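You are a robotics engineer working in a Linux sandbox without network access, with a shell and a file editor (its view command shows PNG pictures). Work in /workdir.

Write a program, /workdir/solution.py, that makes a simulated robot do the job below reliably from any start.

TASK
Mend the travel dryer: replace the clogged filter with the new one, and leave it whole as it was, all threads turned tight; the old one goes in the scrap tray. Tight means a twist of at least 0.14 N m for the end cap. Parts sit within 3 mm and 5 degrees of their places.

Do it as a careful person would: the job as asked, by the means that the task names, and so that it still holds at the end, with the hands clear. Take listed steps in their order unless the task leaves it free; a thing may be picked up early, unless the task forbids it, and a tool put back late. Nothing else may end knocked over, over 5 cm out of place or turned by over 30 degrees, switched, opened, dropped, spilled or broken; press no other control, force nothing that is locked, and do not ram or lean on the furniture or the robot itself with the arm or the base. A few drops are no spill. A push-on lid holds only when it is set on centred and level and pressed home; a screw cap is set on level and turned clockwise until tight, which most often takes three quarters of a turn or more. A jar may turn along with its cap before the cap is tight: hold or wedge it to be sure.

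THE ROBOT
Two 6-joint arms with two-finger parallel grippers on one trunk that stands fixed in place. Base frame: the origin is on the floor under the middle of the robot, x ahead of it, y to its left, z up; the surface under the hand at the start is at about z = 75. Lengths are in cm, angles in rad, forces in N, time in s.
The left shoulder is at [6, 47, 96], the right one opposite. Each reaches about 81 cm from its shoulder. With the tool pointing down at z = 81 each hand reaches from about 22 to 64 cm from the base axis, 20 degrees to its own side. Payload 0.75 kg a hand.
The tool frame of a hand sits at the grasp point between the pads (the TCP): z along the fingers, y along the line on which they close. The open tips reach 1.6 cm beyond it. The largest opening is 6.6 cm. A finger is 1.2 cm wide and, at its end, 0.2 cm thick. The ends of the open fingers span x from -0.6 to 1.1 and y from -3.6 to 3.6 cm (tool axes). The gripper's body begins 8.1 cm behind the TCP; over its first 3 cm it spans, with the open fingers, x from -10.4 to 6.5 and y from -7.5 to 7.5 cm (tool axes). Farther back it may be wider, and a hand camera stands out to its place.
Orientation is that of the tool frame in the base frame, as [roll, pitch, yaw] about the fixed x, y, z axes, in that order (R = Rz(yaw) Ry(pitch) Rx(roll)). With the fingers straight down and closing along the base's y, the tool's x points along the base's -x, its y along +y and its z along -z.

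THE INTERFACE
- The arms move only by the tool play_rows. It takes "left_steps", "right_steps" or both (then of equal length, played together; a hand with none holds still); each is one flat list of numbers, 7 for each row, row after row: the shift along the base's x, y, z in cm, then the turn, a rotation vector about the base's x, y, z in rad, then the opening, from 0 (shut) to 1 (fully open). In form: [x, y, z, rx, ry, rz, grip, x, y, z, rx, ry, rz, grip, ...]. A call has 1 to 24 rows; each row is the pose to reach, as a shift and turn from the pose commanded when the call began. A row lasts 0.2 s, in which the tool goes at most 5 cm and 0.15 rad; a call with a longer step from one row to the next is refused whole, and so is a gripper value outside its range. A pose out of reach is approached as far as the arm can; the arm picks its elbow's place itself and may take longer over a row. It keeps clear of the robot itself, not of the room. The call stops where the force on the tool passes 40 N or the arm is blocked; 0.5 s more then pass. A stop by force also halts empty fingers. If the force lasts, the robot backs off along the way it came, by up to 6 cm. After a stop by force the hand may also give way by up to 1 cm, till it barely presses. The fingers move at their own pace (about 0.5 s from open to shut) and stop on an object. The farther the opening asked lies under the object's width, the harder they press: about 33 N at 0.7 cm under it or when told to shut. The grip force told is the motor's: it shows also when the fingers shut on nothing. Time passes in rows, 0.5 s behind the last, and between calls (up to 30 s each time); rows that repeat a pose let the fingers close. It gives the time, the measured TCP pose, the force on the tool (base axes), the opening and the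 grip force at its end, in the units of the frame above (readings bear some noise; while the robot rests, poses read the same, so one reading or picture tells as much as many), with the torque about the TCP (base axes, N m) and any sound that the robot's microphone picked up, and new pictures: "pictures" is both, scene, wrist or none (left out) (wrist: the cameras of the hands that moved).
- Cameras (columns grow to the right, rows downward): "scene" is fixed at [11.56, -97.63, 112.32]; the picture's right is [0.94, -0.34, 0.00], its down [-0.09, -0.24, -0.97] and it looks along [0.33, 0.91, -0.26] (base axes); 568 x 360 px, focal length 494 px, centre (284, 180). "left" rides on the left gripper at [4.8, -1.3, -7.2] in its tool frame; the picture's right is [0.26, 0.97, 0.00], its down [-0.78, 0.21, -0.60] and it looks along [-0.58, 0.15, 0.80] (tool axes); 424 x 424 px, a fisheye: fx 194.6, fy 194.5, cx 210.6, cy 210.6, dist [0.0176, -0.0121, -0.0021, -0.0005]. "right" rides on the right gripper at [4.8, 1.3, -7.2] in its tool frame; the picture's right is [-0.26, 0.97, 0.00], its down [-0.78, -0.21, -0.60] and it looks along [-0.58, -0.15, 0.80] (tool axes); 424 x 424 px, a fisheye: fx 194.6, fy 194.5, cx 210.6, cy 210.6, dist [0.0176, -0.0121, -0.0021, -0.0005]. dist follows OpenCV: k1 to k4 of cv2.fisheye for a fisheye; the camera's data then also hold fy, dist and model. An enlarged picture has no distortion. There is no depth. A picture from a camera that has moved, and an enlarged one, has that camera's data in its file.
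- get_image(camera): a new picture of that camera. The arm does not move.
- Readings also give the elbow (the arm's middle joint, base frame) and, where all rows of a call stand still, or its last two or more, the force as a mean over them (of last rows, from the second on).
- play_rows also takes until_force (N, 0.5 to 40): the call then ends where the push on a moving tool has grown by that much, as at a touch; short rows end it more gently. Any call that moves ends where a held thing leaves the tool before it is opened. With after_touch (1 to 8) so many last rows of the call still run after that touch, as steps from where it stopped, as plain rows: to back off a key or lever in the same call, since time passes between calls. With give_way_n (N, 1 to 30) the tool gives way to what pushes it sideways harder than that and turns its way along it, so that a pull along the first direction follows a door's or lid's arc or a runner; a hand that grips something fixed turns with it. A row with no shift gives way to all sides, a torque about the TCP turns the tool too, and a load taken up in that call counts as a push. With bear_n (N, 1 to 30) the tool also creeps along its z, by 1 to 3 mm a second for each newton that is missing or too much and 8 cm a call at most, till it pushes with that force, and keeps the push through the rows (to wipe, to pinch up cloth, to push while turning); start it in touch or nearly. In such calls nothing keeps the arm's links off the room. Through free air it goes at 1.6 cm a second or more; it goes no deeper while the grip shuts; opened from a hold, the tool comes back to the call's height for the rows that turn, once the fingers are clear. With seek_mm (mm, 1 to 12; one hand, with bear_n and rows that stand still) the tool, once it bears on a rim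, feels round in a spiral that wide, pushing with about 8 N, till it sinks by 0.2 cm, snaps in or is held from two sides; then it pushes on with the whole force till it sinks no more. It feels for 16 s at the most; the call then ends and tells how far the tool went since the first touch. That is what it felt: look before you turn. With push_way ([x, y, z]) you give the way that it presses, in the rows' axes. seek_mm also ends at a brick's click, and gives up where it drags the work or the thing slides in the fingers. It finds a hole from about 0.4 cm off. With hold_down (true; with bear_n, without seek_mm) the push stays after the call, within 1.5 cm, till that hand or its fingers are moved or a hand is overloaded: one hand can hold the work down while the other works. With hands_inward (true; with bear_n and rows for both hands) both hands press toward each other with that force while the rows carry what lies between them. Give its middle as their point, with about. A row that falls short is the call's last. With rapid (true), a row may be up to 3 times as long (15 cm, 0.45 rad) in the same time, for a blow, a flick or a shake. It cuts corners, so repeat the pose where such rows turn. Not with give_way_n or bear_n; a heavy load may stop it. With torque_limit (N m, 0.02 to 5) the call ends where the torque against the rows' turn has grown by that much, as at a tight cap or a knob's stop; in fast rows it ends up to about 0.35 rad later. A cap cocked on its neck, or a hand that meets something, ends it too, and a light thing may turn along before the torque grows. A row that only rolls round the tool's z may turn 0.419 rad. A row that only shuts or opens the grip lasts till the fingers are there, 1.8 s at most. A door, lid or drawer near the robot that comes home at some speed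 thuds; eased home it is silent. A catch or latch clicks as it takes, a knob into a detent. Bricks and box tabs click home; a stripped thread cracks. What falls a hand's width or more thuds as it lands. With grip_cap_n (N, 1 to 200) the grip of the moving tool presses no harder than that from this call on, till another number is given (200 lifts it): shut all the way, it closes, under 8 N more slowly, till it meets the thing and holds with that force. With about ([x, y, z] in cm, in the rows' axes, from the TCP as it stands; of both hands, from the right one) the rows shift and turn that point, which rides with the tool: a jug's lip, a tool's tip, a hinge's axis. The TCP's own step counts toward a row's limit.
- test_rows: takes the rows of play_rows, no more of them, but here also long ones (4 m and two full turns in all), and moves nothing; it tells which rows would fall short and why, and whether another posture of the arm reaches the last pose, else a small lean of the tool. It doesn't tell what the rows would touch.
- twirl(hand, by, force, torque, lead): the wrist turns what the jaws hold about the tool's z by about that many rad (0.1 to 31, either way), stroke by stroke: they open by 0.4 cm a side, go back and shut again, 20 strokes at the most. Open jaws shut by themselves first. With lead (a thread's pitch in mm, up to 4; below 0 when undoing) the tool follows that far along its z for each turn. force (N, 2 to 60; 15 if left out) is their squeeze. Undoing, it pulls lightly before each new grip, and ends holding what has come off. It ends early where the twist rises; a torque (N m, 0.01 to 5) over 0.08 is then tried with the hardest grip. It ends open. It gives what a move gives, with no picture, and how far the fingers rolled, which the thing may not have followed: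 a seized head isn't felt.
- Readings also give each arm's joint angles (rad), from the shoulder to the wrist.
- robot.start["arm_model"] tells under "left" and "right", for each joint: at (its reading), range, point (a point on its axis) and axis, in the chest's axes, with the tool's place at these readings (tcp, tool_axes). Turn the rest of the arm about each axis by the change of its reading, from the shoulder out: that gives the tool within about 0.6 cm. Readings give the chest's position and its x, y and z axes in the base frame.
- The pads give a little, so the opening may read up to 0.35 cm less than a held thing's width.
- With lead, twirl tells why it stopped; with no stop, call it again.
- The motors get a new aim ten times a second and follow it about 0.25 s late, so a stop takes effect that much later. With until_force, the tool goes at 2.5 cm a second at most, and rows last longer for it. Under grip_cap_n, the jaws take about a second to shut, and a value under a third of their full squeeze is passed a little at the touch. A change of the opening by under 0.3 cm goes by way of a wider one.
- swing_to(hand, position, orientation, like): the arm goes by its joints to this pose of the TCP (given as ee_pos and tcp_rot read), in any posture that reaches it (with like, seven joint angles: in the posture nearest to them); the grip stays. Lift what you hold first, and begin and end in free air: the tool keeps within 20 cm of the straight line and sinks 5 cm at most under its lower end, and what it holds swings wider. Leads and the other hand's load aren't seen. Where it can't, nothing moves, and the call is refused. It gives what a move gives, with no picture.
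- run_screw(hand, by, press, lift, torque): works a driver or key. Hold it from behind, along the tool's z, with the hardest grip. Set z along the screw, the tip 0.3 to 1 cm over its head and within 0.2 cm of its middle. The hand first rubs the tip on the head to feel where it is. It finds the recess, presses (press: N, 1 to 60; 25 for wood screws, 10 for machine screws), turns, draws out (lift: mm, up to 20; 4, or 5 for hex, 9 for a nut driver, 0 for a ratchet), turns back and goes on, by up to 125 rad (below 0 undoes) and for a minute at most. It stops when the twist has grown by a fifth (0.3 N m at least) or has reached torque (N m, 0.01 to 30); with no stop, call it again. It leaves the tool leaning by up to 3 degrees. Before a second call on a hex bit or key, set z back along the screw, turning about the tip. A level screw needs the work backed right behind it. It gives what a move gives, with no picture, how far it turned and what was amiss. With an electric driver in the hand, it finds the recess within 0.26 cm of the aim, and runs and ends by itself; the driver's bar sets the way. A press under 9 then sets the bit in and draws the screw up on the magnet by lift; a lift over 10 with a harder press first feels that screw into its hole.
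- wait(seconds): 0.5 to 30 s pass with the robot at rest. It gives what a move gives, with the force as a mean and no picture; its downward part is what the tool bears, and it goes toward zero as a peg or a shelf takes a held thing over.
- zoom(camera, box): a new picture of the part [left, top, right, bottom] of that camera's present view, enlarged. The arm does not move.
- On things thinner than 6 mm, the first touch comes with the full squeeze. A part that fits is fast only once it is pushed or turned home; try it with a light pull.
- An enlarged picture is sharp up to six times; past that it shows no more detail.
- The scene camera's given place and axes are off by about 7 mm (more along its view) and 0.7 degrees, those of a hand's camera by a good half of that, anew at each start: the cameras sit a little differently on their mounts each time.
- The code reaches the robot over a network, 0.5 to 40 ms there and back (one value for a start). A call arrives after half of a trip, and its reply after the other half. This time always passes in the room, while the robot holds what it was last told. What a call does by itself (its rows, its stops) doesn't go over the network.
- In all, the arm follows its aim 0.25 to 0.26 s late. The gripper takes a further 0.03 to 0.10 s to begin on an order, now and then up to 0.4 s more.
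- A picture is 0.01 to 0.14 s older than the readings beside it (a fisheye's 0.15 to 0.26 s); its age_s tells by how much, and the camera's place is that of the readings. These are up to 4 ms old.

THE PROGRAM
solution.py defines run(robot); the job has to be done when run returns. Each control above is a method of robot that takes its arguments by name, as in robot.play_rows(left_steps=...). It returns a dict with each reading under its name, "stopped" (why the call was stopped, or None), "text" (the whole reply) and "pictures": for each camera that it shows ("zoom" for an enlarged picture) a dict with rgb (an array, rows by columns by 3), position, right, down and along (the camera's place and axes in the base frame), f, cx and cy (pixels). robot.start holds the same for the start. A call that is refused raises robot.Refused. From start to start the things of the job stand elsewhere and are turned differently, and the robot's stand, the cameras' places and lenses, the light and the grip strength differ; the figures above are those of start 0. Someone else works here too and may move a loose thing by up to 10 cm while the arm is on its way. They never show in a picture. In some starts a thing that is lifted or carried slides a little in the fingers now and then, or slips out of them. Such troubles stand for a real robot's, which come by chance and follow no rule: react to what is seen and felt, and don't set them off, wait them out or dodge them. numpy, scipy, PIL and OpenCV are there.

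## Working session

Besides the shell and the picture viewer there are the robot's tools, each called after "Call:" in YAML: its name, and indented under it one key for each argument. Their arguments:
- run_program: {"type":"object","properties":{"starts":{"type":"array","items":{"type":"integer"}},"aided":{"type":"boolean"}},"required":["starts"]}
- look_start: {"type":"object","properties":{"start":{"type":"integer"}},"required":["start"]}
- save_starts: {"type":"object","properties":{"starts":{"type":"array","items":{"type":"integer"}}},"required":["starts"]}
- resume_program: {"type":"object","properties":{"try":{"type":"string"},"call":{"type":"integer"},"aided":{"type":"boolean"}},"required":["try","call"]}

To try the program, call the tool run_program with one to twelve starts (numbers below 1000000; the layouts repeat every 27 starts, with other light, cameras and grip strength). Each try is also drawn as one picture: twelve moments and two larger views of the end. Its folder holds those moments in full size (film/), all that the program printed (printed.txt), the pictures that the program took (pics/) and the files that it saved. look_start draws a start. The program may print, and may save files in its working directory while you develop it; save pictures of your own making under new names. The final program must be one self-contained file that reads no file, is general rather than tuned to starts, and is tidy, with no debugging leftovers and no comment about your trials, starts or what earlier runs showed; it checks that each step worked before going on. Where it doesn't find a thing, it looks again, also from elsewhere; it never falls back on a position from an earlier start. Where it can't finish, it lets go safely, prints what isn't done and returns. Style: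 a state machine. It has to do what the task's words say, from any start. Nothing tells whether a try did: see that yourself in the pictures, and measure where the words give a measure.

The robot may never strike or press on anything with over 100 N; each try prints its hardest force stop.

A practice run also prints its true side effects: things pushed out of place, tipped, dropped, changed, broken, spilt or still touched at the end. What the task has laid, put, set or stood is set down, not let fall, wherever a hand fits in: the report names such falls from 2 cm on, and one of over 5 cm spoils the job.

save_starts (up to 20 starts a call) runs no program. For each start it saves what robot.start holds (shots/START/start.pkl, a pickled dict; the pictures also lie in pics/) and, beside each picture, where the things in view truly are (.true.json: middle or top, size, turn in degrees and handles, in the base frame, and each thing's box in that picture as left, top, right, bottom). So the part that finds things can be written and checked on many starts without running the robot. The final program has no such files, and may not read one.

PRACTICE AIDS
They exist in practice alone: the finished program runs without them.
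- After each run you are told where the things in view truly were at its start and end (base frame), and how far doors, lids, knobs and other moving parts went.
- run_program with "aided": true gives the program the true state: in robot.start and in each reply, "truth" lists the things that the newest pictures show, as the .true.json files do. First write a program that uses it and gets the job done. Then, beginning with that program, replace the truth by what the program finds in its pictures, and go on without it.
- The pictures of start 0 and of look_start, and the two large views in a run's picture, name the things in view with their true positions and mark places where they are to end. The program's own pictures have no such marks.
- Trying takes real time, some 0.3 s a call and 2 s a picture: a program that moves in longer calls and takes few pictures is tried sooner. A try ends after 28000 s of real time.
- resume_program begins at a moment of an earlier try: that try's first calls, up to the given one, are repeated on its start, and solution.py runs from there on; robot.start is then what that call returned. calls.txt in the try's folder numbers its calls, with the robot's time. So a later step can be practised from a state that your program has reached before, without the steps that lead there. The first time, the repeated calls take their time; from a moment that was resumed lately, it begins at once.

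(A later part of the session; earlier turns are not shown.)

View /tmp/m.png

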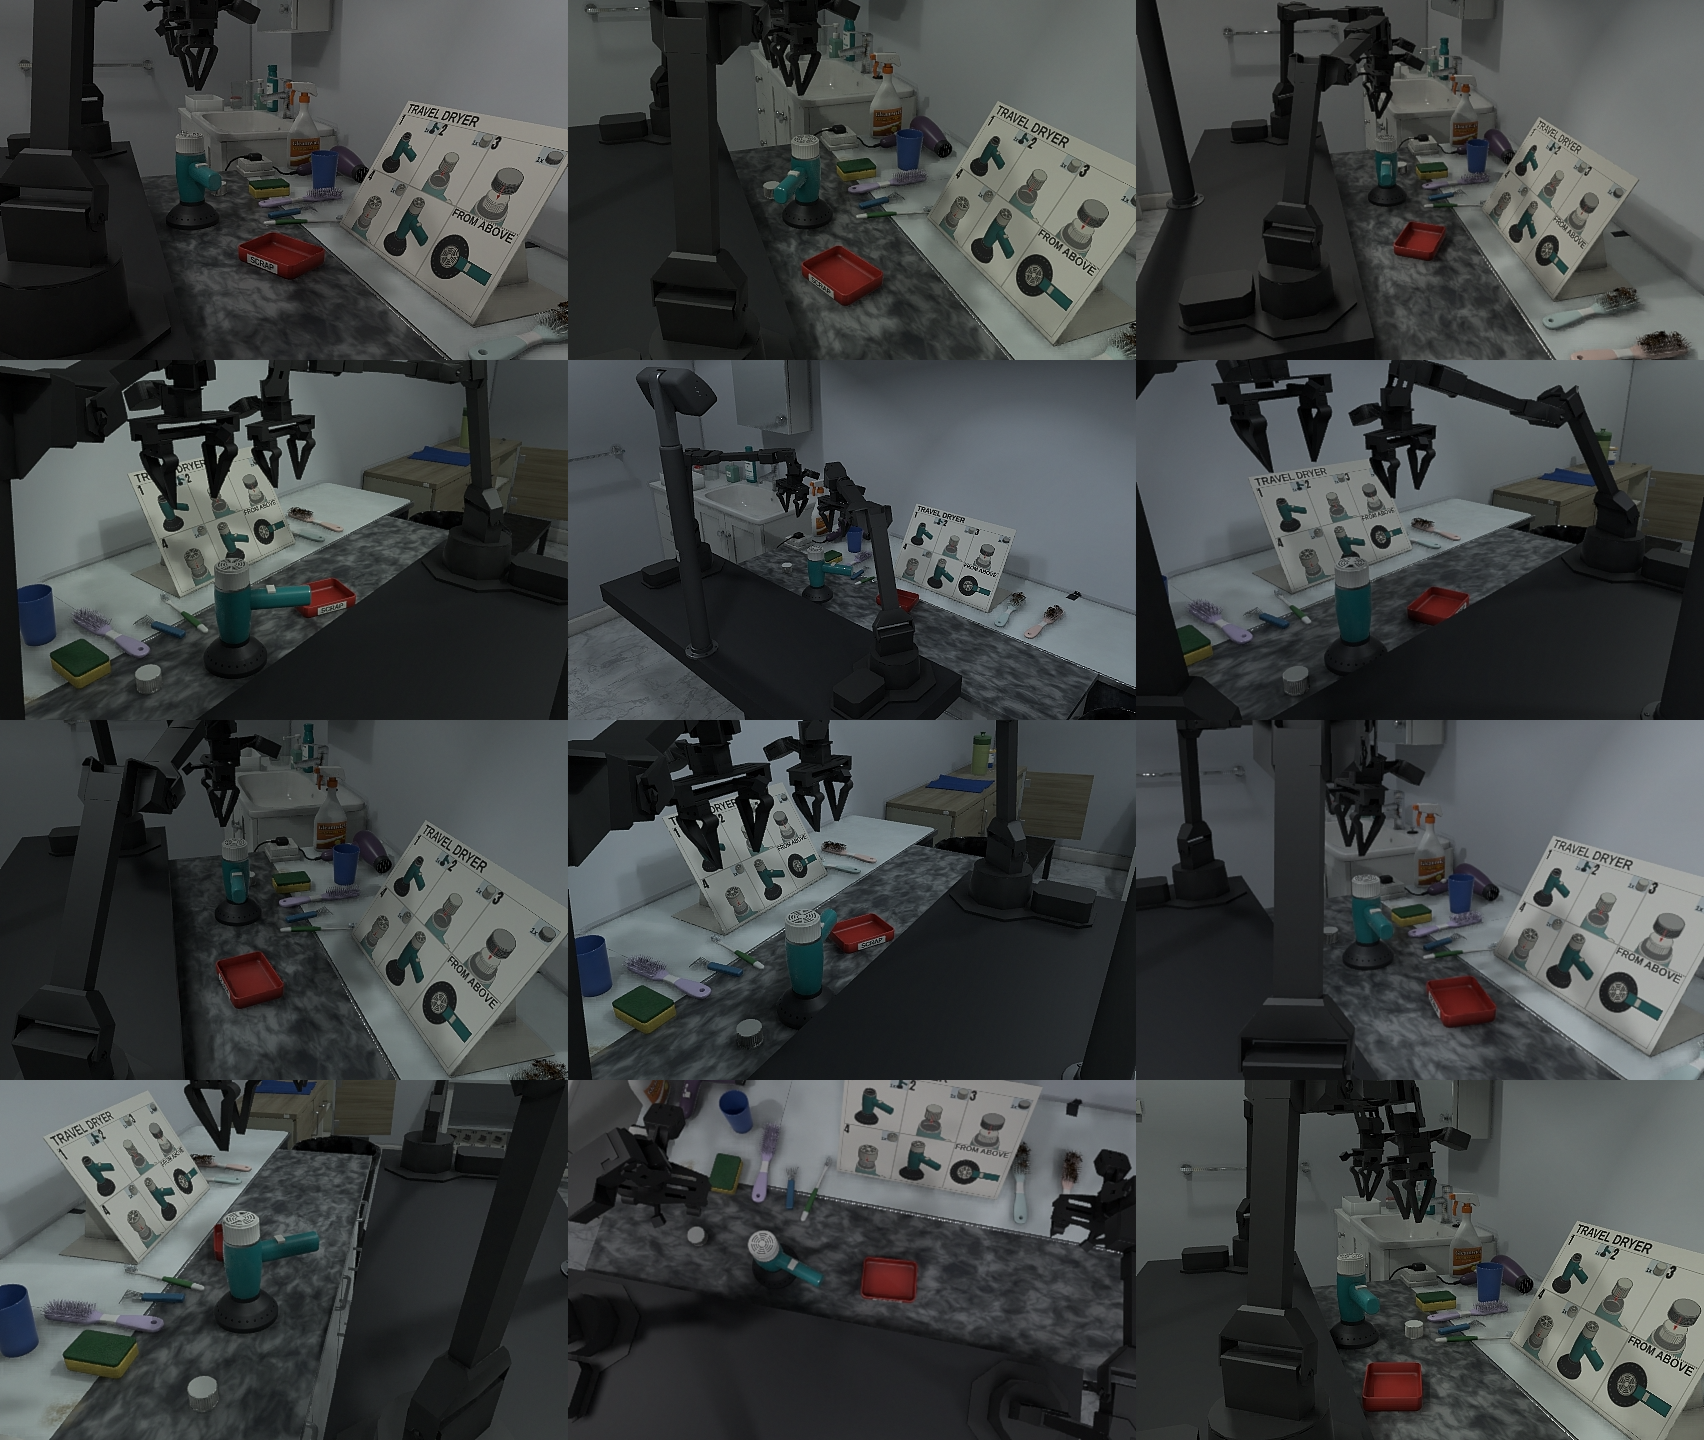

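```bash
cd /workdir; cat > solution.py <<'EOF'
def run(robot):
    r = robot.zoom(camera="scene", box=[340, 90, 568, 330])
    print(r["text"]); print({k:v for k,v in r["pictures"]["zoom"].items() if k!="rgb"}, r["pictures"]["zoom"]["rgb"].shape)
    robot.zoom(camera="scene", box=[400, 130, 560, 230])
    robot.zoom(camera="scene", box=[340, 170, 500, 290])
    robot.zoom(camera="scene", box=[140, 120, 260, 240])
    r = robot.zoom(camera="left", box=[80, 70, 200, 190])
    print({k:v for k,v in r["pictures"]["zoom"].items() if k!="rgb"}, r["pictures"]["zoom"]["rgb"].shape)
    robot.zoom(camera="left", box=[205, 135, 275, 205])
    robot.zoom(camera="right", box=[110, 220, 280, 360])
    print([m for m in dir(robot) if not m.startswith('_')])
EOF
```

```text
(no output)
```

Call:
run_program:
  starts: [0]
  aided: true

```text
start 0: the program ran to its end; ended at 0 s after 7 calls; force stops 0; side effects: none; picture: runs/003_start0/film.png
truly, at the start (base frame, cm): cordless travel dryer middle [28.4, 1.4, 83.4], turned -80.0 degrees; new filter middle [37.6, 24.1, 76.5], turned -123.0 degrees; end cap middle [27.7, 5.2, 92.5], turned -80.0 degrees; scrap tray top [39.0, -20.8, 75.4], turned -61.0 degrees; scrap tray middle [39.0, -20.8, 76.4], turned -61.0 degrees; old toothbrush middle [51.0, -3.5, 75.8], turned -10.0 degrees; brush-cleaning rake middle [50.1, 3.0, 75.7], turned 10.0 degrees; sponge middle [50.0, 20.0, 76.6]
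truly, at the end (base frame, cm): cordless travel dryer middle [28.4, 1.4, 83.4], turned -80.0 degrees; new filter middle [37.6, 24.1, 76.5], turned -123.0 degrees; end cap middle [27.7, 5.2, 92.5], turned -80.0 degrees; scrap tray top [39.0, -20.8, 75.4], turned -61.0 degrees; scrap tray middle [39.0, -20.8, 76.4], turned -61.0 degrees; old toothbrush middle [51.0, -3.5, 75.8], turned -10.0 degrees; brush-cleaning rake middle [50.1, 3.0, 75.7], turned 10.0 degrees; sponge middle [50.0, 20.0, 76.6]
1.50 times; it has an f, cx and cy of its own
{'position': array([ 11.56, -97.63, 112.32]), 'right': array([ 0.9414, -0.3374,  0.    ]), 'down': array([-0.0875, -0.2441, -0.9658]), 'along': array([ 0.3258,  0.9092, -0.2594]), 'f': 741.8, 'cx': 142.0, 'cy': 135.0, 'age_s': 0.112} (360, 568, 3)
{'position': array([ 21.65,  11.02, 118.96]), 'right': array([-0.2529,  0.9673,  0.0177]), 'down': array([0.7803, 0.1932, 0.5948]), 'along': array([ 0.572 ,  0.1642, -0.8037]), 'f': 426.9, 'cx': 441.6, 'cy': 469.3, 'age_s': 0.216} (424, 424, 3)
['Refused', 'start']
```

```bash
cd /workdir; ls -R runs/003_start0; cat runs/003_start0/calls.txt; python3 -c "
from PIL import Image
import glob
fs=sorted(glob.glob('runs/003_start0/pics/*zoom*.png'))
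print(fs)
W=Image.new('RGB',(568*3,424*3))
for i,f in enumerate(fs): W.paste(Image.open(f),(568*(i%3),424*(i//3)))
W.save('/tmp/m.png')
"
```

```text
runs/003_start0:
calls.txt
film
film.png
pics
printed.txt
solution.py

runs/003_start0/film:
00_0s.png
01_0s.png
02_0s.png
03_0s.png
04_0s.png
05_0s.png
06_0s.png
07_0s.png
08_0s.png
09_0s.png
10_0s.png
11_0s.png

runs/003_start0/pics:
000_left.json
000_left.png
000_right.json
000_right.png
000_scene.json
000_scene.png
001_zoom.json
001_zoom.png
002_zoom.json
002_zoom.png
003_zoom.json
003_zoom.png
004_zoom.json
004_zoom.png
005_zoom.json
005_zoom.png
006_zoom.json
006_zoom.png
007_zoom.json
007_zoom.png
1 0.1 s zoom
2 0.1 s zoom
3 0.1 s zoom
4 0.2 s zoom
5 0.2 s zoom
6 0.3 s zoom
7 0.3 s zoom
['runs/003_start0/pics/001_zoom.png', 'runs/003_start0/pics/002_zoom.png', 'runs/003_start0/pics/003_zoom.png', 'runs/003_start0/pics/004_zoom.png', 'runs/003_start0/pics/005_zoom.png', 'runs/003_start0/pics/006_zoom.png', 'runs/003_start0/pics/007_zoom.png']
```

View /tmp/m.png

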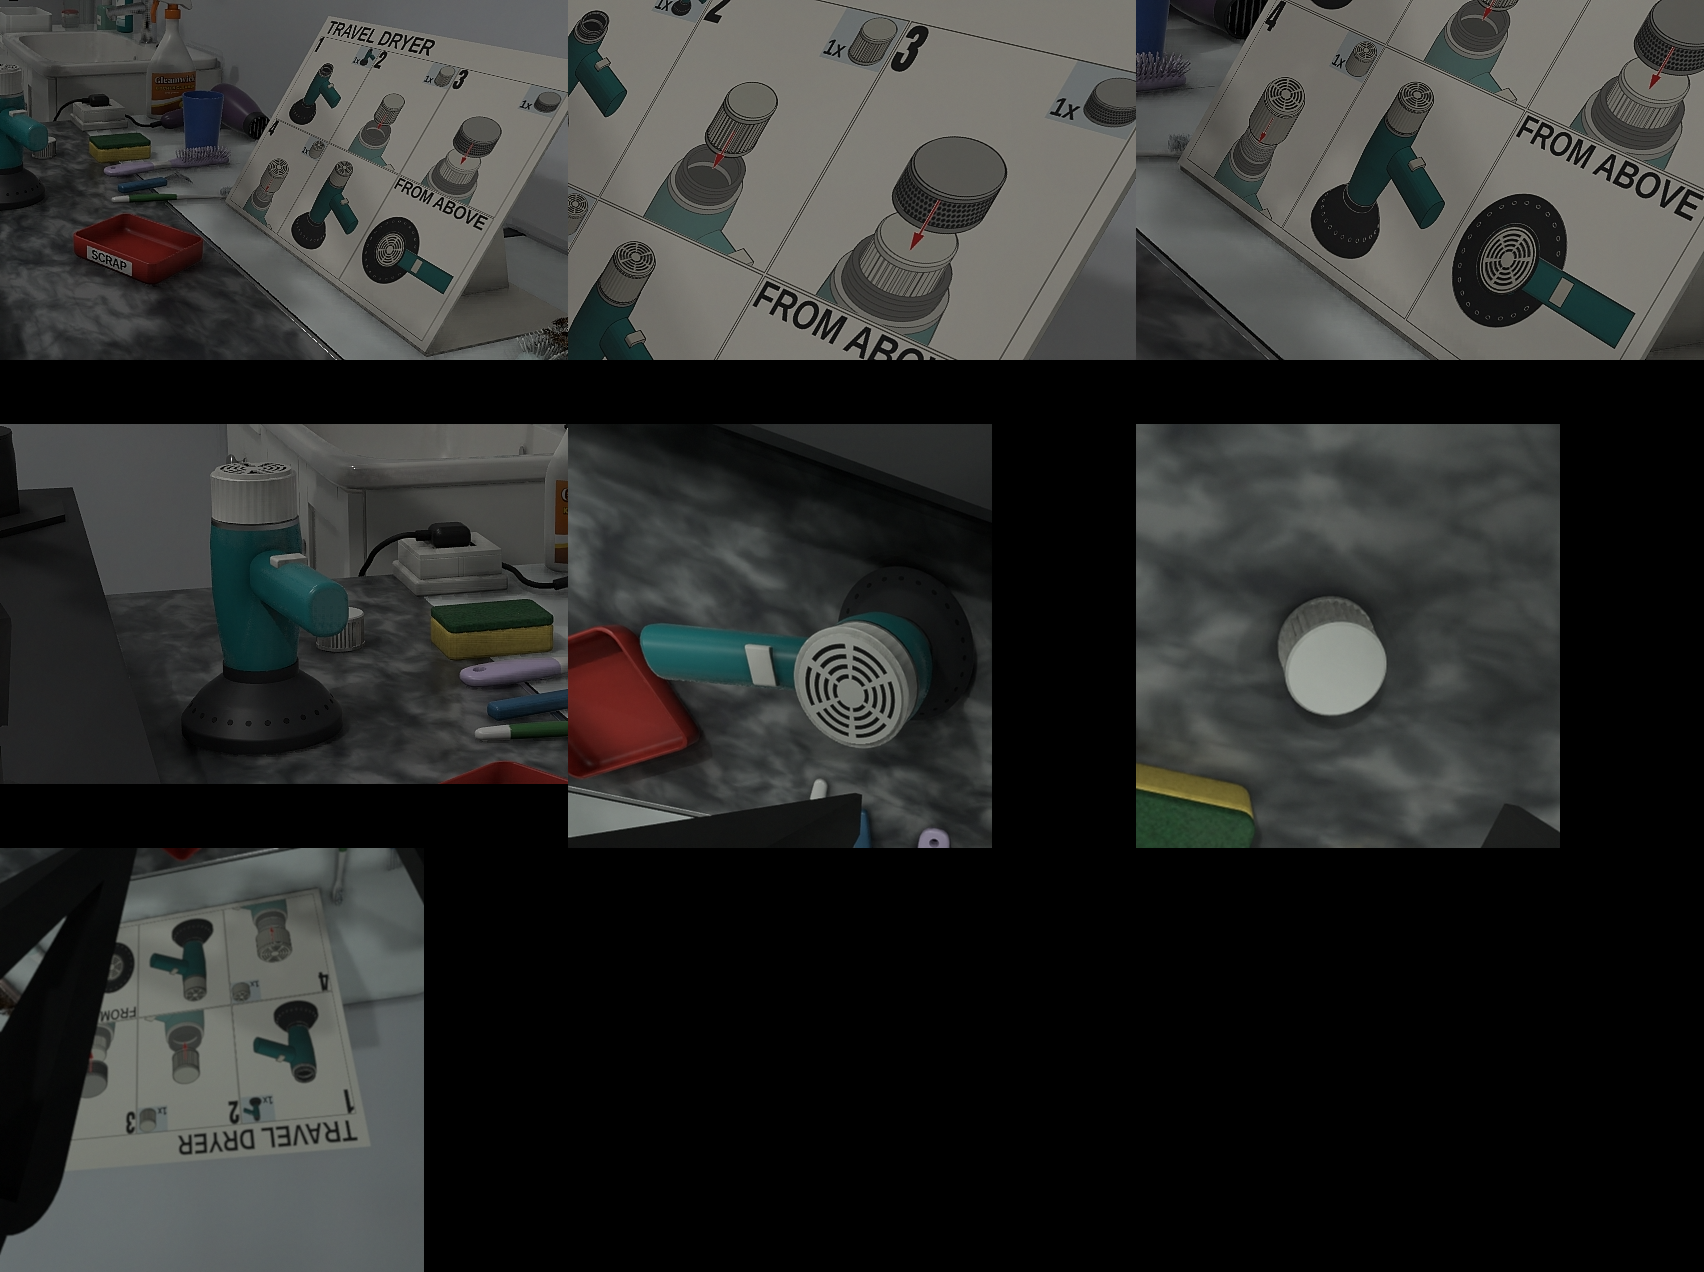

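```bash
cd /workdir; cat > solution.py <<'EOF'
def run(robot):
    robot.zoom(camera="scene", box=[405, 140, 505, 205])
    robot.zoom(camera="scene", box=[465, 160, 565, 225])
    robot.zoom(camera="scene", box=[345, 180, 445, 245])
    robot.zoom(camera="scene", box=[390, 105, 490, 170])
    robot.zoom(camera="scene", box=[145, 120, 245, 185])
    robot.zoom(camera="scene", box=[165, 155, 265, 220])
EOF
```

```text
(no output)
```

Call:
run_program:
  starts: [0]

```text
start 0: the program ran to its end; ended at 0 s after 6 calls; force stops 0; side effects: none; picture: runs/004_start0/film.png
truly, at the start (base frame, cm): cordless travel dryer middle [28.4, 1.4, 83.4], turned -80.0 degrees; new filter middle [37.6, 24.1, 76.5], turned -123.0 degrees; end cap middle [27.7, 5.2, 92.5], turned -80.0 degrees; scrap tray top [39.0, -20.8, 75.4], turned -61.0 degrees; scrap tray middle [39.0, -20.8, 76.4], turned -61.0 degrees; old toothbrush middle [51.0, -3.5, 75.8], turned -10.0 degrees; brush-cleaning rake middle [50.1, 3.0, 75.7], turned 10.0 degrees; sponge middle [50.0, 20.0, 76.6]
truly, at the end (base frame, cm): cordless travel dryer middle [28.4, 1.4, 83.4], turned -80.0 degrees; new filter middle [37.6, 24.1, 76.5], turned -123.0 degrees; end cap middle [27.7, 5.2, 92.5], turned -80.0 degrees; scrap tray top [39.0, -20.8, 75.4], turned -61.0 degrees; scrap tray middle [39.0, -20.8, 76.4], turned -61.0 degrees; old toothbrush middle [51.0, -3.5, 75.8], turned -10.0 degrees; brush-cleaning rake middle [50.1, 3.0, 75.7], turned 10.0 degrees; sponge middle [50.0, 20.0, 76.6]
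```

```bash
cd /workdir; mkdir -p tools; cat > tools/mont.py <<'EOF'
#!/usr/bin/env python3
"""mont.py out.png cols [-s scale] [-g gamma] files..."""
import sys
from PIL import Image, ImageDraw
import numpy as np
a=sys.argv[1:]
out=a.pop(0); cols=int(a.pop(0)); s=1.0; g=1.0
while a and a[0] in('-s','-g'):
    k=a.pop(0); v=float(a.pop(0))
    if k=='-s': s=v
    else: g=v
ims=[Image.open(f).convert('RGB') for f in a]
ims=[m.resize((int(m.width*s),int(m.height*s)),Image.LANCZOS) if s!=1 else m for m in ims]
if g!=1: ims=[Image.fromarray((255*(np.asarray(m)/255.)**g).astype('uint8')) for m in ims]
w=max(m.width for m in ims); h=max(m.height for m in ims)
rows=(len(ims)+cols-1)//cols
W=Image.new('RGB',(w*cols,h*rows))
d=ImageDraw.Draw(W)
for i,m in enumerate(ims):
    W.paste(m,(w*(i%cols),h*(i//cols)))
    p=a[i].split('/')
    d.text((w*(i%cols)+3,h*(i//cols)+2),(p[-3][:14]+' ' if len(p)>2 else '')+p[-1][:-4],fill=(255,255,0))
W.save(out)
EOF
chmod +x tools/mont.py; tools/mont.py /tmp/m.png 3 -g 0.7 runs/004_start0/pics/*zoom.png
```

```text
(no output)
```

View /tmp/m.png

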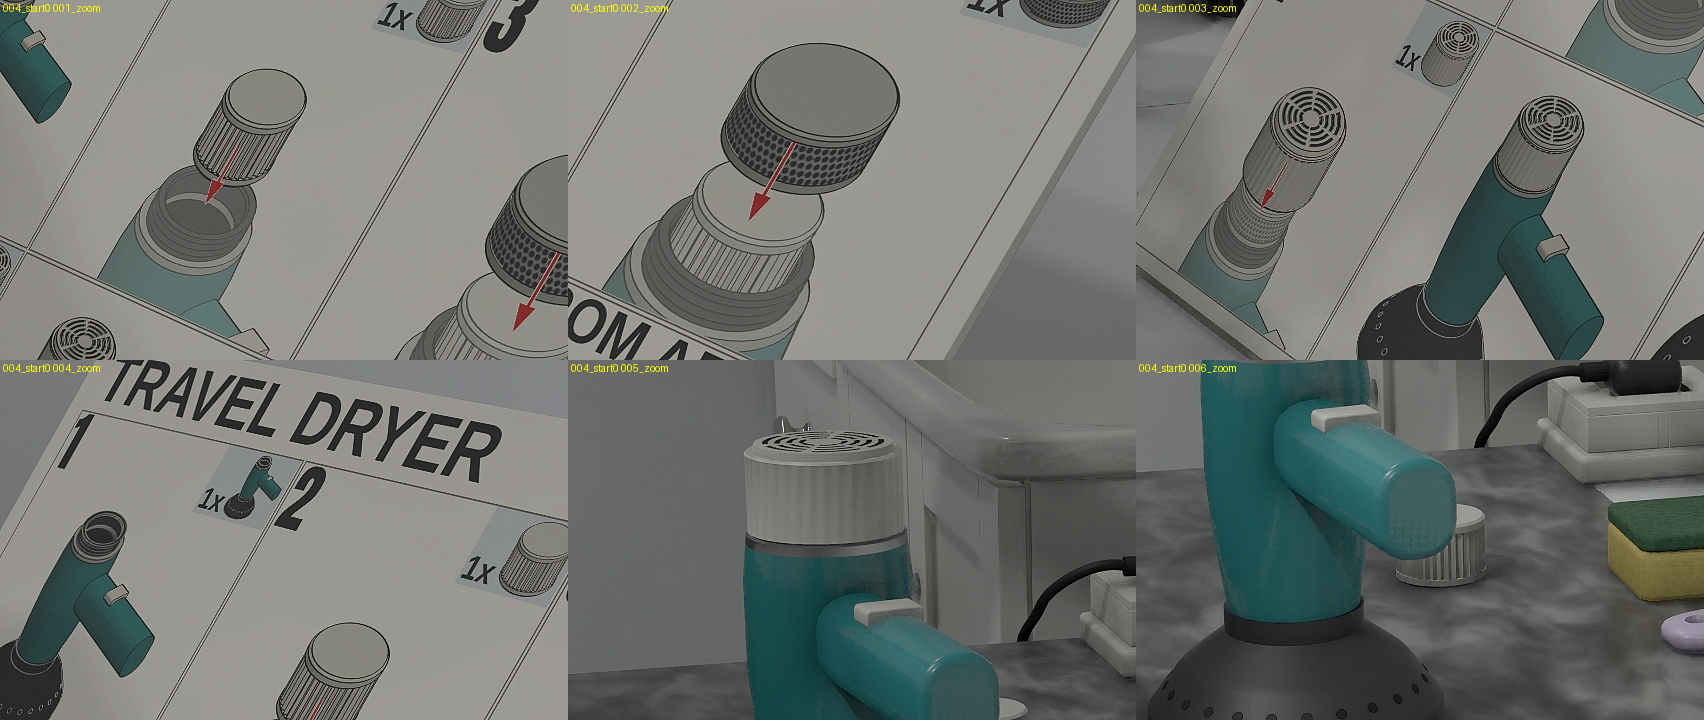

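```bash
cd /workdir; tools/mont.py /tmp/m.png 4 -g 0.7 shots/{1,2,5,9,11,13,14,17}/pics/000_left.png shots/{1,5,9,14}/pics/000_right.png; for i in 1 2 5; do cat shots/$i/pics/000_left.json; echo; done
```

```text
{"position": [22.3, 8.94, 117.67], "right": [-0.25, 0.968, 0.0204], "down": [0.7833, 0.1898, 0.5921], "along": [0.5693, 0.164, -0.8057], "f": 194.6, "cx": 210.6, "cy": 210.6, "fy": 194.5, "dist": [0.0176, -0.0121, -0.0021, -0.0005], "model": "fisheye", "age_s": 0.196}
{"position": [27.01, 14.52, 113.66], "right": [-0.2521, 0.9676, 0.0177], "down": [0.7839, 0.1934, 0.59], "along": [0.5674, 0.1627, -0.8072], "f": 194.6, "cx": 210.6, "cy": 210.6, "fy": 194.5, "dist": [0.0176, -0.0121, -0.0021, -0.0005], "model": "fisheye", "age_s": 0.193}
{"position": [22.99, 20.97, 121.22], "right": [-0.2527, 0.9674, 0.0164], "down": [0.7835, 0.1947, 0.5902], "along": [0.5677, 0.162, -0.8071], "f": 194.6, "cx": 210.6, "cy": 210.6, "fy": 194.5, "dist": [0.0176, -0.0121, -0.0021, -0.0005], "model": "fisheye", "age_s": 0.179}
```

View /tmp/m.png

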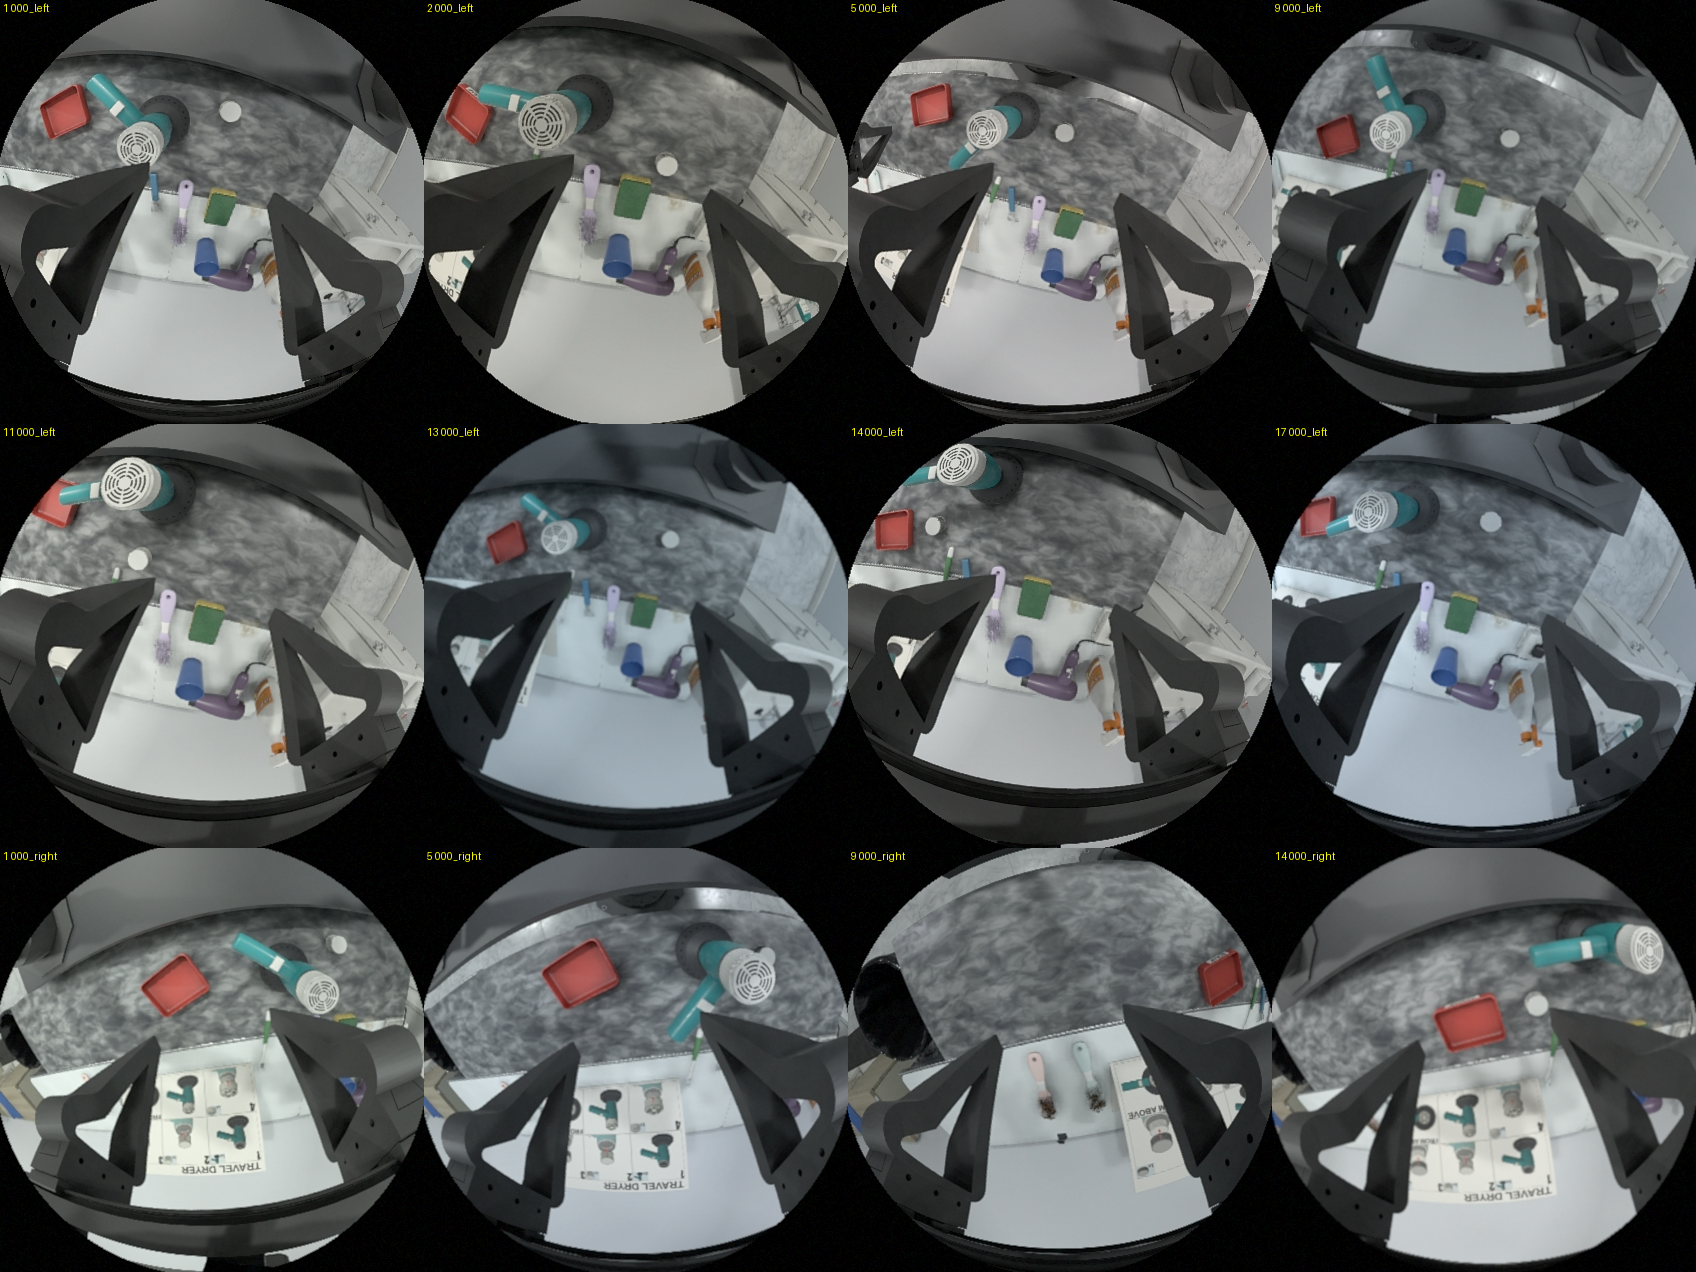

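```bash
cd /workdir; mkdir -p src; cat > src/base0.py <<'EOF'
import math, pickle
import numpy as np
import cv2
from scipy.spatial.transform import Rotation as Rot

np.set_printoptions(precision=3, suppress=True, linewidth=160)
DOWN = np.diag([-1.0, 1.0, -1.0])
def rv(v): return Rot.from_rotvec(v).as_matrix()
def vr(R): return Rot.from_matrix(R).as_rotvec()
def Rz(a): return rv([0, 0, a])
LOG = []

class Arm:
    def __init__(s, bot, name):
        s.bot, s.name = bot, name
        s.grip = 1.0
    @property
    def p(s): return np.array(s.bot.last[s.name + "_ee_pos"], float)
    @property
    def R(s): return Rot.from_euler("xyz", s.bot.last[s.name + "_tcp_rot"]).as_matrix()
    @property
    def F(s): return np.array(s.bot.last[s.name + "_force"], float)
    @property
    def T(s): return np.array(s.bot.last[s.name + "_torque"], float)
    @property
    def q(s): return np.array(s.bot.last[s.name + "_joint angles"], float)
    @property
    def w(s): return s.bot.last[s.name + "_gripper_width"]
    def show(s, tag=""):
        print(f"{tag:14s} t={s.bot.last['time']:.1f} {s.name[0]} p={s.p} tilt={np.degrees(vr(s.R @ DOWN.T)).round(1)} F={s.F} T={s.T} w={s.w} gf={s.bot.last[s.name+'_gripper_force']} stop={s.bot.last['stopped']}")
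    def step(s, d=(0, 0, 0), r=(0, 0, 0), grip=None, v=3.0, w=0.13, hold=0, n=None, **kw):
        d, r = np.array(d, float), np.array(r, float)
        if grip is not None: s.grip = grip
        n = n or max(1, math.ceil(np.linalg.norm(d) / v), math.ceil(np.linalg.norm(r) / w))
        fr = [(i + 1) / n for i in range(n)] + [1.0] * hold
        done = 0.0
        while fr:
            part, fr = fr[:24], fr[24:]
            rows = [x for f in part for x in (*(d * (f - done)), *(r * (f - done)), s.grip)]
            done = part[-1]
            out = s.bot.call("play_rows", **{s.name + "_steps": [float(x) for x in rows]}, **kw)
            if out["stopped"]: break
        return out
    def goto(s, p, R, grip=None, it=2, **kw):
        for i in range(it):
            out = s.step(np.array(p) - s.p, vr(R @ s.R.T), grip, **kw)
        return out

class Bot:
    def __init__(s, robot):
        s.robot, s.last = robot, dict(robot.start)
        s.L, s.Rr = Arm(s, "left"), Arm(s, "right")
        s.n = 0
    def call(s, name, **kw):
        out = getattr(s.robot, name)(**kw)
        s.n += 1
        s.last.update({k: v for k, v in out.items() if k not in ("pictures",)})
        LOG.append((s.n, name, kw, {k: v for k, v in s.last.items() if k not in ("pictures", "arm_model")}))
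        return out
    def pic(s, cam): return s.call("get_image", camera=cam)["pictures"][cam]
    def zoom(s, cam, box): return s.call("zoom", camera=cam, box=[int(b) for b in box])["pictures"]["zoom"]
    def truth(s, name):
        for t in s.last["truth"]["things"] if isinstance(s.last["truth"], dict) else s.last["truth"]:
            if t["name"] == name and "centre" in t: return t
    def save(s): pickle.dump(LOG, open("log.pkl", "wb"))
EOF
cat > src/exp1.py <<'EOF'
def run(robot):
    b = Bot(robot); L = b.L
    print(type(robot.start["truth"]))
    cap = np.array([27.7, 5.2, 94.2])
    b.Rr.goto([30, -30, 106], DOWN, it=1); b.Rr.show("right away")
    for i in range(3):
        out = L.goto(cap + [0, 0, 5], DOWN, it=1); L.show("goto")
    print(out["text"])
    b.pic("left"); b.zoom("left", [120, 60, 300, 240])
    for ax in range(3):
        for sgn in (1, -1):
            p0 = L.p
            tr = []
            for k in range(6):
                d = np.zeros(3); d[ax] = 0.1 * sgn
                L.step(d); tr.append(L.p - p0)
            print("axis", ax, sgn); print(np.array(tr).T); L.show()
            b.zoom("left", [120, 60, 300, 240])
    for yaw in (0.6, 1.2, -0.6, -1.2, 0):
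        L.goto(cap + [0, 0, 5], Rz(yaw) @ DOWN, it=2); L.show("yaw")
        b.zoom("left", [120, 60, 300, 240])
    L.step(grip=0, hold=2); b.pic("left"); L.show("shut")
    L.step(grip=1, hold=2)
    L.goto([37.6, 24.1, 100], DOWN, it=1)
    L.goto([37.6, 24.1, 83], DOWN, it=2); L.show("filter")
    b.pic("left"); b.zoom("left", [120, 60, 300, 240])
    b.zoom("scene", [165, 135, 265, 200])
    b.save()
EOF
cat src/base0.py src/exp1.py > solution.py
```

```text
(no output)
```

Call:
run_program:
  starts: [0]
  aided: true

```text
start 0: the program ran to its end; ended at 54 s after 72 calls; force stops 0; side effects: none; picture: runs/005_start0/film.png
truly, at the start (base frame, cm): cordless travel dryer middle [28.4, 1.4, 83.4], turned -80.0 degrees; new filter middle [37.6, 24.1, 76.5], turned -123.0 degrees; end cap middle [27.7, 5.2, 92.5], turned -80.0 degrees; scrap tray top [39.0, -20.8, 75.4], turned -61.0 degrees; scrap tray middle [39.0, -20.8, 76.4], turned -61.0 degrees; old toothbrush middle [51.0, -3.5, 75.8], turned -10.0 degrees; brush-cleaning rake middle [50.1, 3.0, 75.7], turned 10.0 degrees; sponge middle [50.0, 20.0, 76.6]
truly, at the end (base frame, cm): cordless travel dryer middle [28.4, 1.4, 83.4], turned -80.0 degrees; new filter middle [37.6, 24.1, 76.5], turned -123.0 degrees; end cap middle [27.7, 5.2, 92.5], turned -80.0 degrees; scrap tray top [39.0, -20.8, 75.4], turned -61.0 degrees; sponge middle [50.0, 20.0, 76.6]; hair dryer plug middle [52.8, 42.5, 79.1], turned -90.0 degrees; lilac hairbrush middle [55.6, 11.0, 76.4], turned 3.0 degrees; brush-cleaning rake middle [50.1, 3.0, 75.7], turned 10.0 degrees; plastic cup middle [65.5, 20.0, 80.0], turned -90.0 degrees; old toothbrush middle [51.0, -3.5, 75.8], turned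 -10.0 degrees; scrap tray middle [39.0, -20.8, 76.4], turned -61.0 degrees; hair dryer switch middle [68.8, 34.6, 79.4], slid to -0.0 (shut 0.0, open 2.4); spray bottle trigger middle [65.3, 44.5, 97.5], turned to -0.0 degrees (shut 0.0, open 20.0); spray bottle middle [69.0, 44.5, 88.5], turned 0.0 degrees; hair dryer middle [71.7, 31.2, 78.5], turned -90.0 degrees; dryer leaflet middle [66.5, -28.5, 88.3], turned -90.0 degrees
truly, parts that move: spray bottle trigger turns from 0 (shut) to 20 (open) degrees: -0 at the start, -0 to -0 on the way, -0 at the end; hair dryer switch slides from 0 (shut) to 24 (open) mm: -0 at the start, -0 to -0 on the way, -0 at the end
0.0, 0.0, 1.0]]
axis 0 1
[[ 0.02  0.03  0.03  0.07  0.08  0.12]
 [-0.07 -0.08 -0.09 -0.15 -0.17 -0.27]
 [ 0.03  0.08  0.06  0.04  0.09  0.01]]
               t=9.6 l p=[27.73  5.09 98.9 ] tilt=[ 0.6  0.2 -0. ] F=[-5.6  8.1 -2.7] T=[-0.09 -0.02  0.09] w=6.62 gf=0.1 stop=None
axis 0 -1
[[ 0.01  0.01  0.01  0.01  0.04  0.02]
 [-0.01 -0.01 -0.01 -0.02 -0.07 -0.01]
 [ 0.    0.01  0.01  0.01  0.03 -0.04]]
               t=14.0 l p=[27.75  5.08 98.86] tilt=[0.5 0.2 0.1] F=[ 2.9 -5.3  1.7] T=[ 0.    0.01 -0.07] w=6.62 gf=0.1 stop=None
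axis 1 1
[[-0.07 -0.1  -0.13 -0.19 -0.2  -0.26]
 [ 0.08  0.12  0.23  0.26  0.33  0.45]
 [-0.24 -0.29 -0.45 -0.59 -0.68 -0.66]]
               t=18.5 l p=[27.49  5.53 98.2 ] tilt=[1.3 0.6 0.1] F=[  5.8 -10.4   0.6] T=[0.06 0.08 0.04] w=6.62 gf=0.1 stop=None
axis 1 -1
[[ 0.   -0.01 -0.01  0.03  0.03  0.11]
 [ 0.01  0.04  0.04 -0.03 -0.07 -0.19]
 [ 0.    0.01  0.05  0.2   0.31  0.54]]
               t=22.9 l p=[27.6   5.34 98.74] tilt=[0.8 0.3 0.1] F=[-3.6  6.7 -3.7] T=[-0.06 -0.03 -0.06] w=6.62 gf=0.1 stop=None
axis 2 1
[[ 0.03  0.02  0.   -0.02  0.01  0.01]
 [-0.09 -0.09 -0.05 -0.02 -0.1  -0.11]
 [ 0.23  0.24  0.27  0.32  0.63  0.63]]
               t=27.4 l p=[27.61  5.23 99.37] tilt=[0.7 0.3 0. ] F=[-2.   3.1 -0.9] T=[ 0.    0.05 -0.05] w=6.62 gf=0.1 stop=None
axis 2 -1
[[ 0.    0.04  0.07  0.09  0.08  0.07]
 [ 0.   -0.09 -0.15 -0.19 -0.18 -0.13]
 [ 0.    0.   -0.04 -0.05 -0.17 -0.34]]
               t=31.9 l p=[27.68  5.1  99.03] tilt=[ 0.4  0.1 -0. ] F=[ 1.4 -2.7  1.5] T=[ 0.04  0.02 -0.05] w=6.62 gf=0.0 stop=None
yaw            t=34.2 l p=[27.64  5.14 98.71] tilt=[ 0.4 -0.1 34.5] F=[ 3.5 -5.7  1.5] T=[ 0.13 -0.05 -0.04] w=6.62 gf=0.0 stop=None
yaw            t=36.5 l p=[27.6   5.25 99.07] tilt=[ 0.3 -0.3 68.8] F=[ 1.3 -0.6 -3.5] T=[ 0.07 -0.05 -0.05] w=6.62 gf=0.1 stop=None
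yaw            t=40.6 l p=[28.25  5.03 98.49] tilt=[  0.4   1.  -34.2] F=[ 5.5 -9.8  1.8] T=[0.03 0.05 0.07] w=6.62 gf=0.0 stop=None
yaw            t=42.9 l p=[27.67  5.19 99.13] tilt=[ -0.1  -0.  -69.4] F=[ 6.5 -9.3  1. ] T=[ 0.09  0.07 -0.12] w=6.62 gf=0.1 stop=None
yaw            t=46.2 l p=[27.36  4.76 99.54] tilt=[-0.3 -0.7 -0.2] F=[-0.7 -2.   2. ] T=[ 0.07  0.   -0.02] w=6.62 gf=0.2 stop=None
shut           t=47.8 l p=[27.38  4.76 99.5 ] tilt=[-0.3 -0.6 -0.2] F=[-0.9  1.1  2.6] T=[ 0.01 -0.04 -0.09] w=0.0 gf=22.8 stop=None
filter         t=54.0 l p=[37.27 24.36 82.71] tilt=[ 0.3  0.5 -0.2] F=[-5.1  4.3  1.1] T=[-0.06 -0.04  0.02] w=6.58 gf=0.1 stop=None
```

```bash
cd /workdir; head -30 runs/005_start0/printed.txt | cut -c1-250; ls runs/005_start0 runs/005_start0/pics | tr '\n' ' '; cd runs/005_start0/pics; ../../../tools/mont.py /tmp/m.png 4 -g 0.8 $(ls *.png | grep -v ^000 | sed -n '1,2p;9,18p')
```

```text
<class 'list'>
right away     t=2.0 r p=[ 30.03 -29.78 106.2 ] tilt=[ 0.3  0.3 -0.3] F=[4.8 3.8 2.5] T=[-0.02  0.09 -0.07] w=6.62 gf=0.1 stop=None
goto           t=3.5 l p=[27.75  5.6  99.68] tilt=[-0.1 -0.3 -0.1] F=[ 0.8 -0.1  3.4] T=[ 0.02  0.09 -0.08] w=6.62 gf=0.0 stop=None
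goto           t=4.3 l p=[27.74  5.19 98.95] tilt=[-0.3 -0.   0. ] F=[-1.2  4.  -0.4] T=[-0.08 -0.08 -0.06] w=6.62 gf=0.2 stop=None
goto           t=5.1 l p=[27.61  5.36 98.89] tilt=[0.6 0.3 0.1] F=[-4.2  8.  -2.8] T=[-0.13  0.05 -0.09] w=6.62 gf=0.0 stop=None
time: 5.1
left_ee_pos: [27.61, 5.36, 98.89]
left_tcp_rot: [3.131, -0.005, -3.14]
left_force: [-4.2, 8.0, -2.8]
left_torque: [-0.13, 0.05, -0.09]
left_gripper_width: 6.62
left_gripper_force: 0.0
left_joint angles: [1.093, 0.403, 0.0, 1.248, 0.0, 1.503, 1.093]
left_elbow: [13.91, 31.47, 121.66]
right_ee_pos: [30.01, -29.85, 106.16]
right_tcp_rot: [3.134, -0.005, 3.14]
right_force: [2.1, 2.7, 1.4]
right_torque: [0.03, -0.04, -0.04]
right_gripper_width: 6.62
right_gripper_force: 0.0
right_joint angles: [0.614, -0.211, 0.0, 1.796, 0.009, 1.559, 0.616]
right_elbow: [5.78, -47.39, 126.44]
left joints allow a turn about the tool's z of: [4.014, -1.92]
chest position: [-0.0, -0.0, 95.98]
chest axes: [[1.0, 0.0, 0.0], [0.0, 1.0, 0.0], [0.0, 0.0, 1.0]]
axis 0 1
[[ 0.02  0.03  0.03  0.07  0.08  0.12]
 [-0.07 -0.08 -0.09 -0.15 -0.17 -0.27]
 [ 0.03  0.08  0.06  0.04  0.09  0.01]]
               t=9.6 l p=[27.73  5.09 98.9 ] tilt=[ 0.6  0.2 -0. ] F=[-5.6  8.1 -2.7] T=[-0.09 -0.02  0.09] w=6.62 gf=0.1 stop=None
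runs/005_start0: calls.txt film film.png log.pkl pics printed.txt solution.py  runs/005_start0/pics: 000_left.json 000_left.png 000_right.json 000_right.png 000_scene.json 000_scene.png 006_left.json 006_left.png 007_zoom.json 007_zoom.png 014_zoom.json 014_zoom.png 022_zoom.json 022_zoom.png 030_zoom.json 030_zoom.png 038_zoom.json 038_zoom.png 046_zoom.json 046_zoom.png 054_zoom.json 054_zoom.png 057_zoom.json 057_zoom.png 061_zoom.json 061_zoom.png 064_zoom.json 064_zoom.png 068_zoom.json 068_zoom.png 071_zoom.json 071_zoom.png 074_left.json 074_left.png 080_left.json 080_left.png 081_zoom.json 081_zoom.png 082_zoom.json 082_zoom.png 
```

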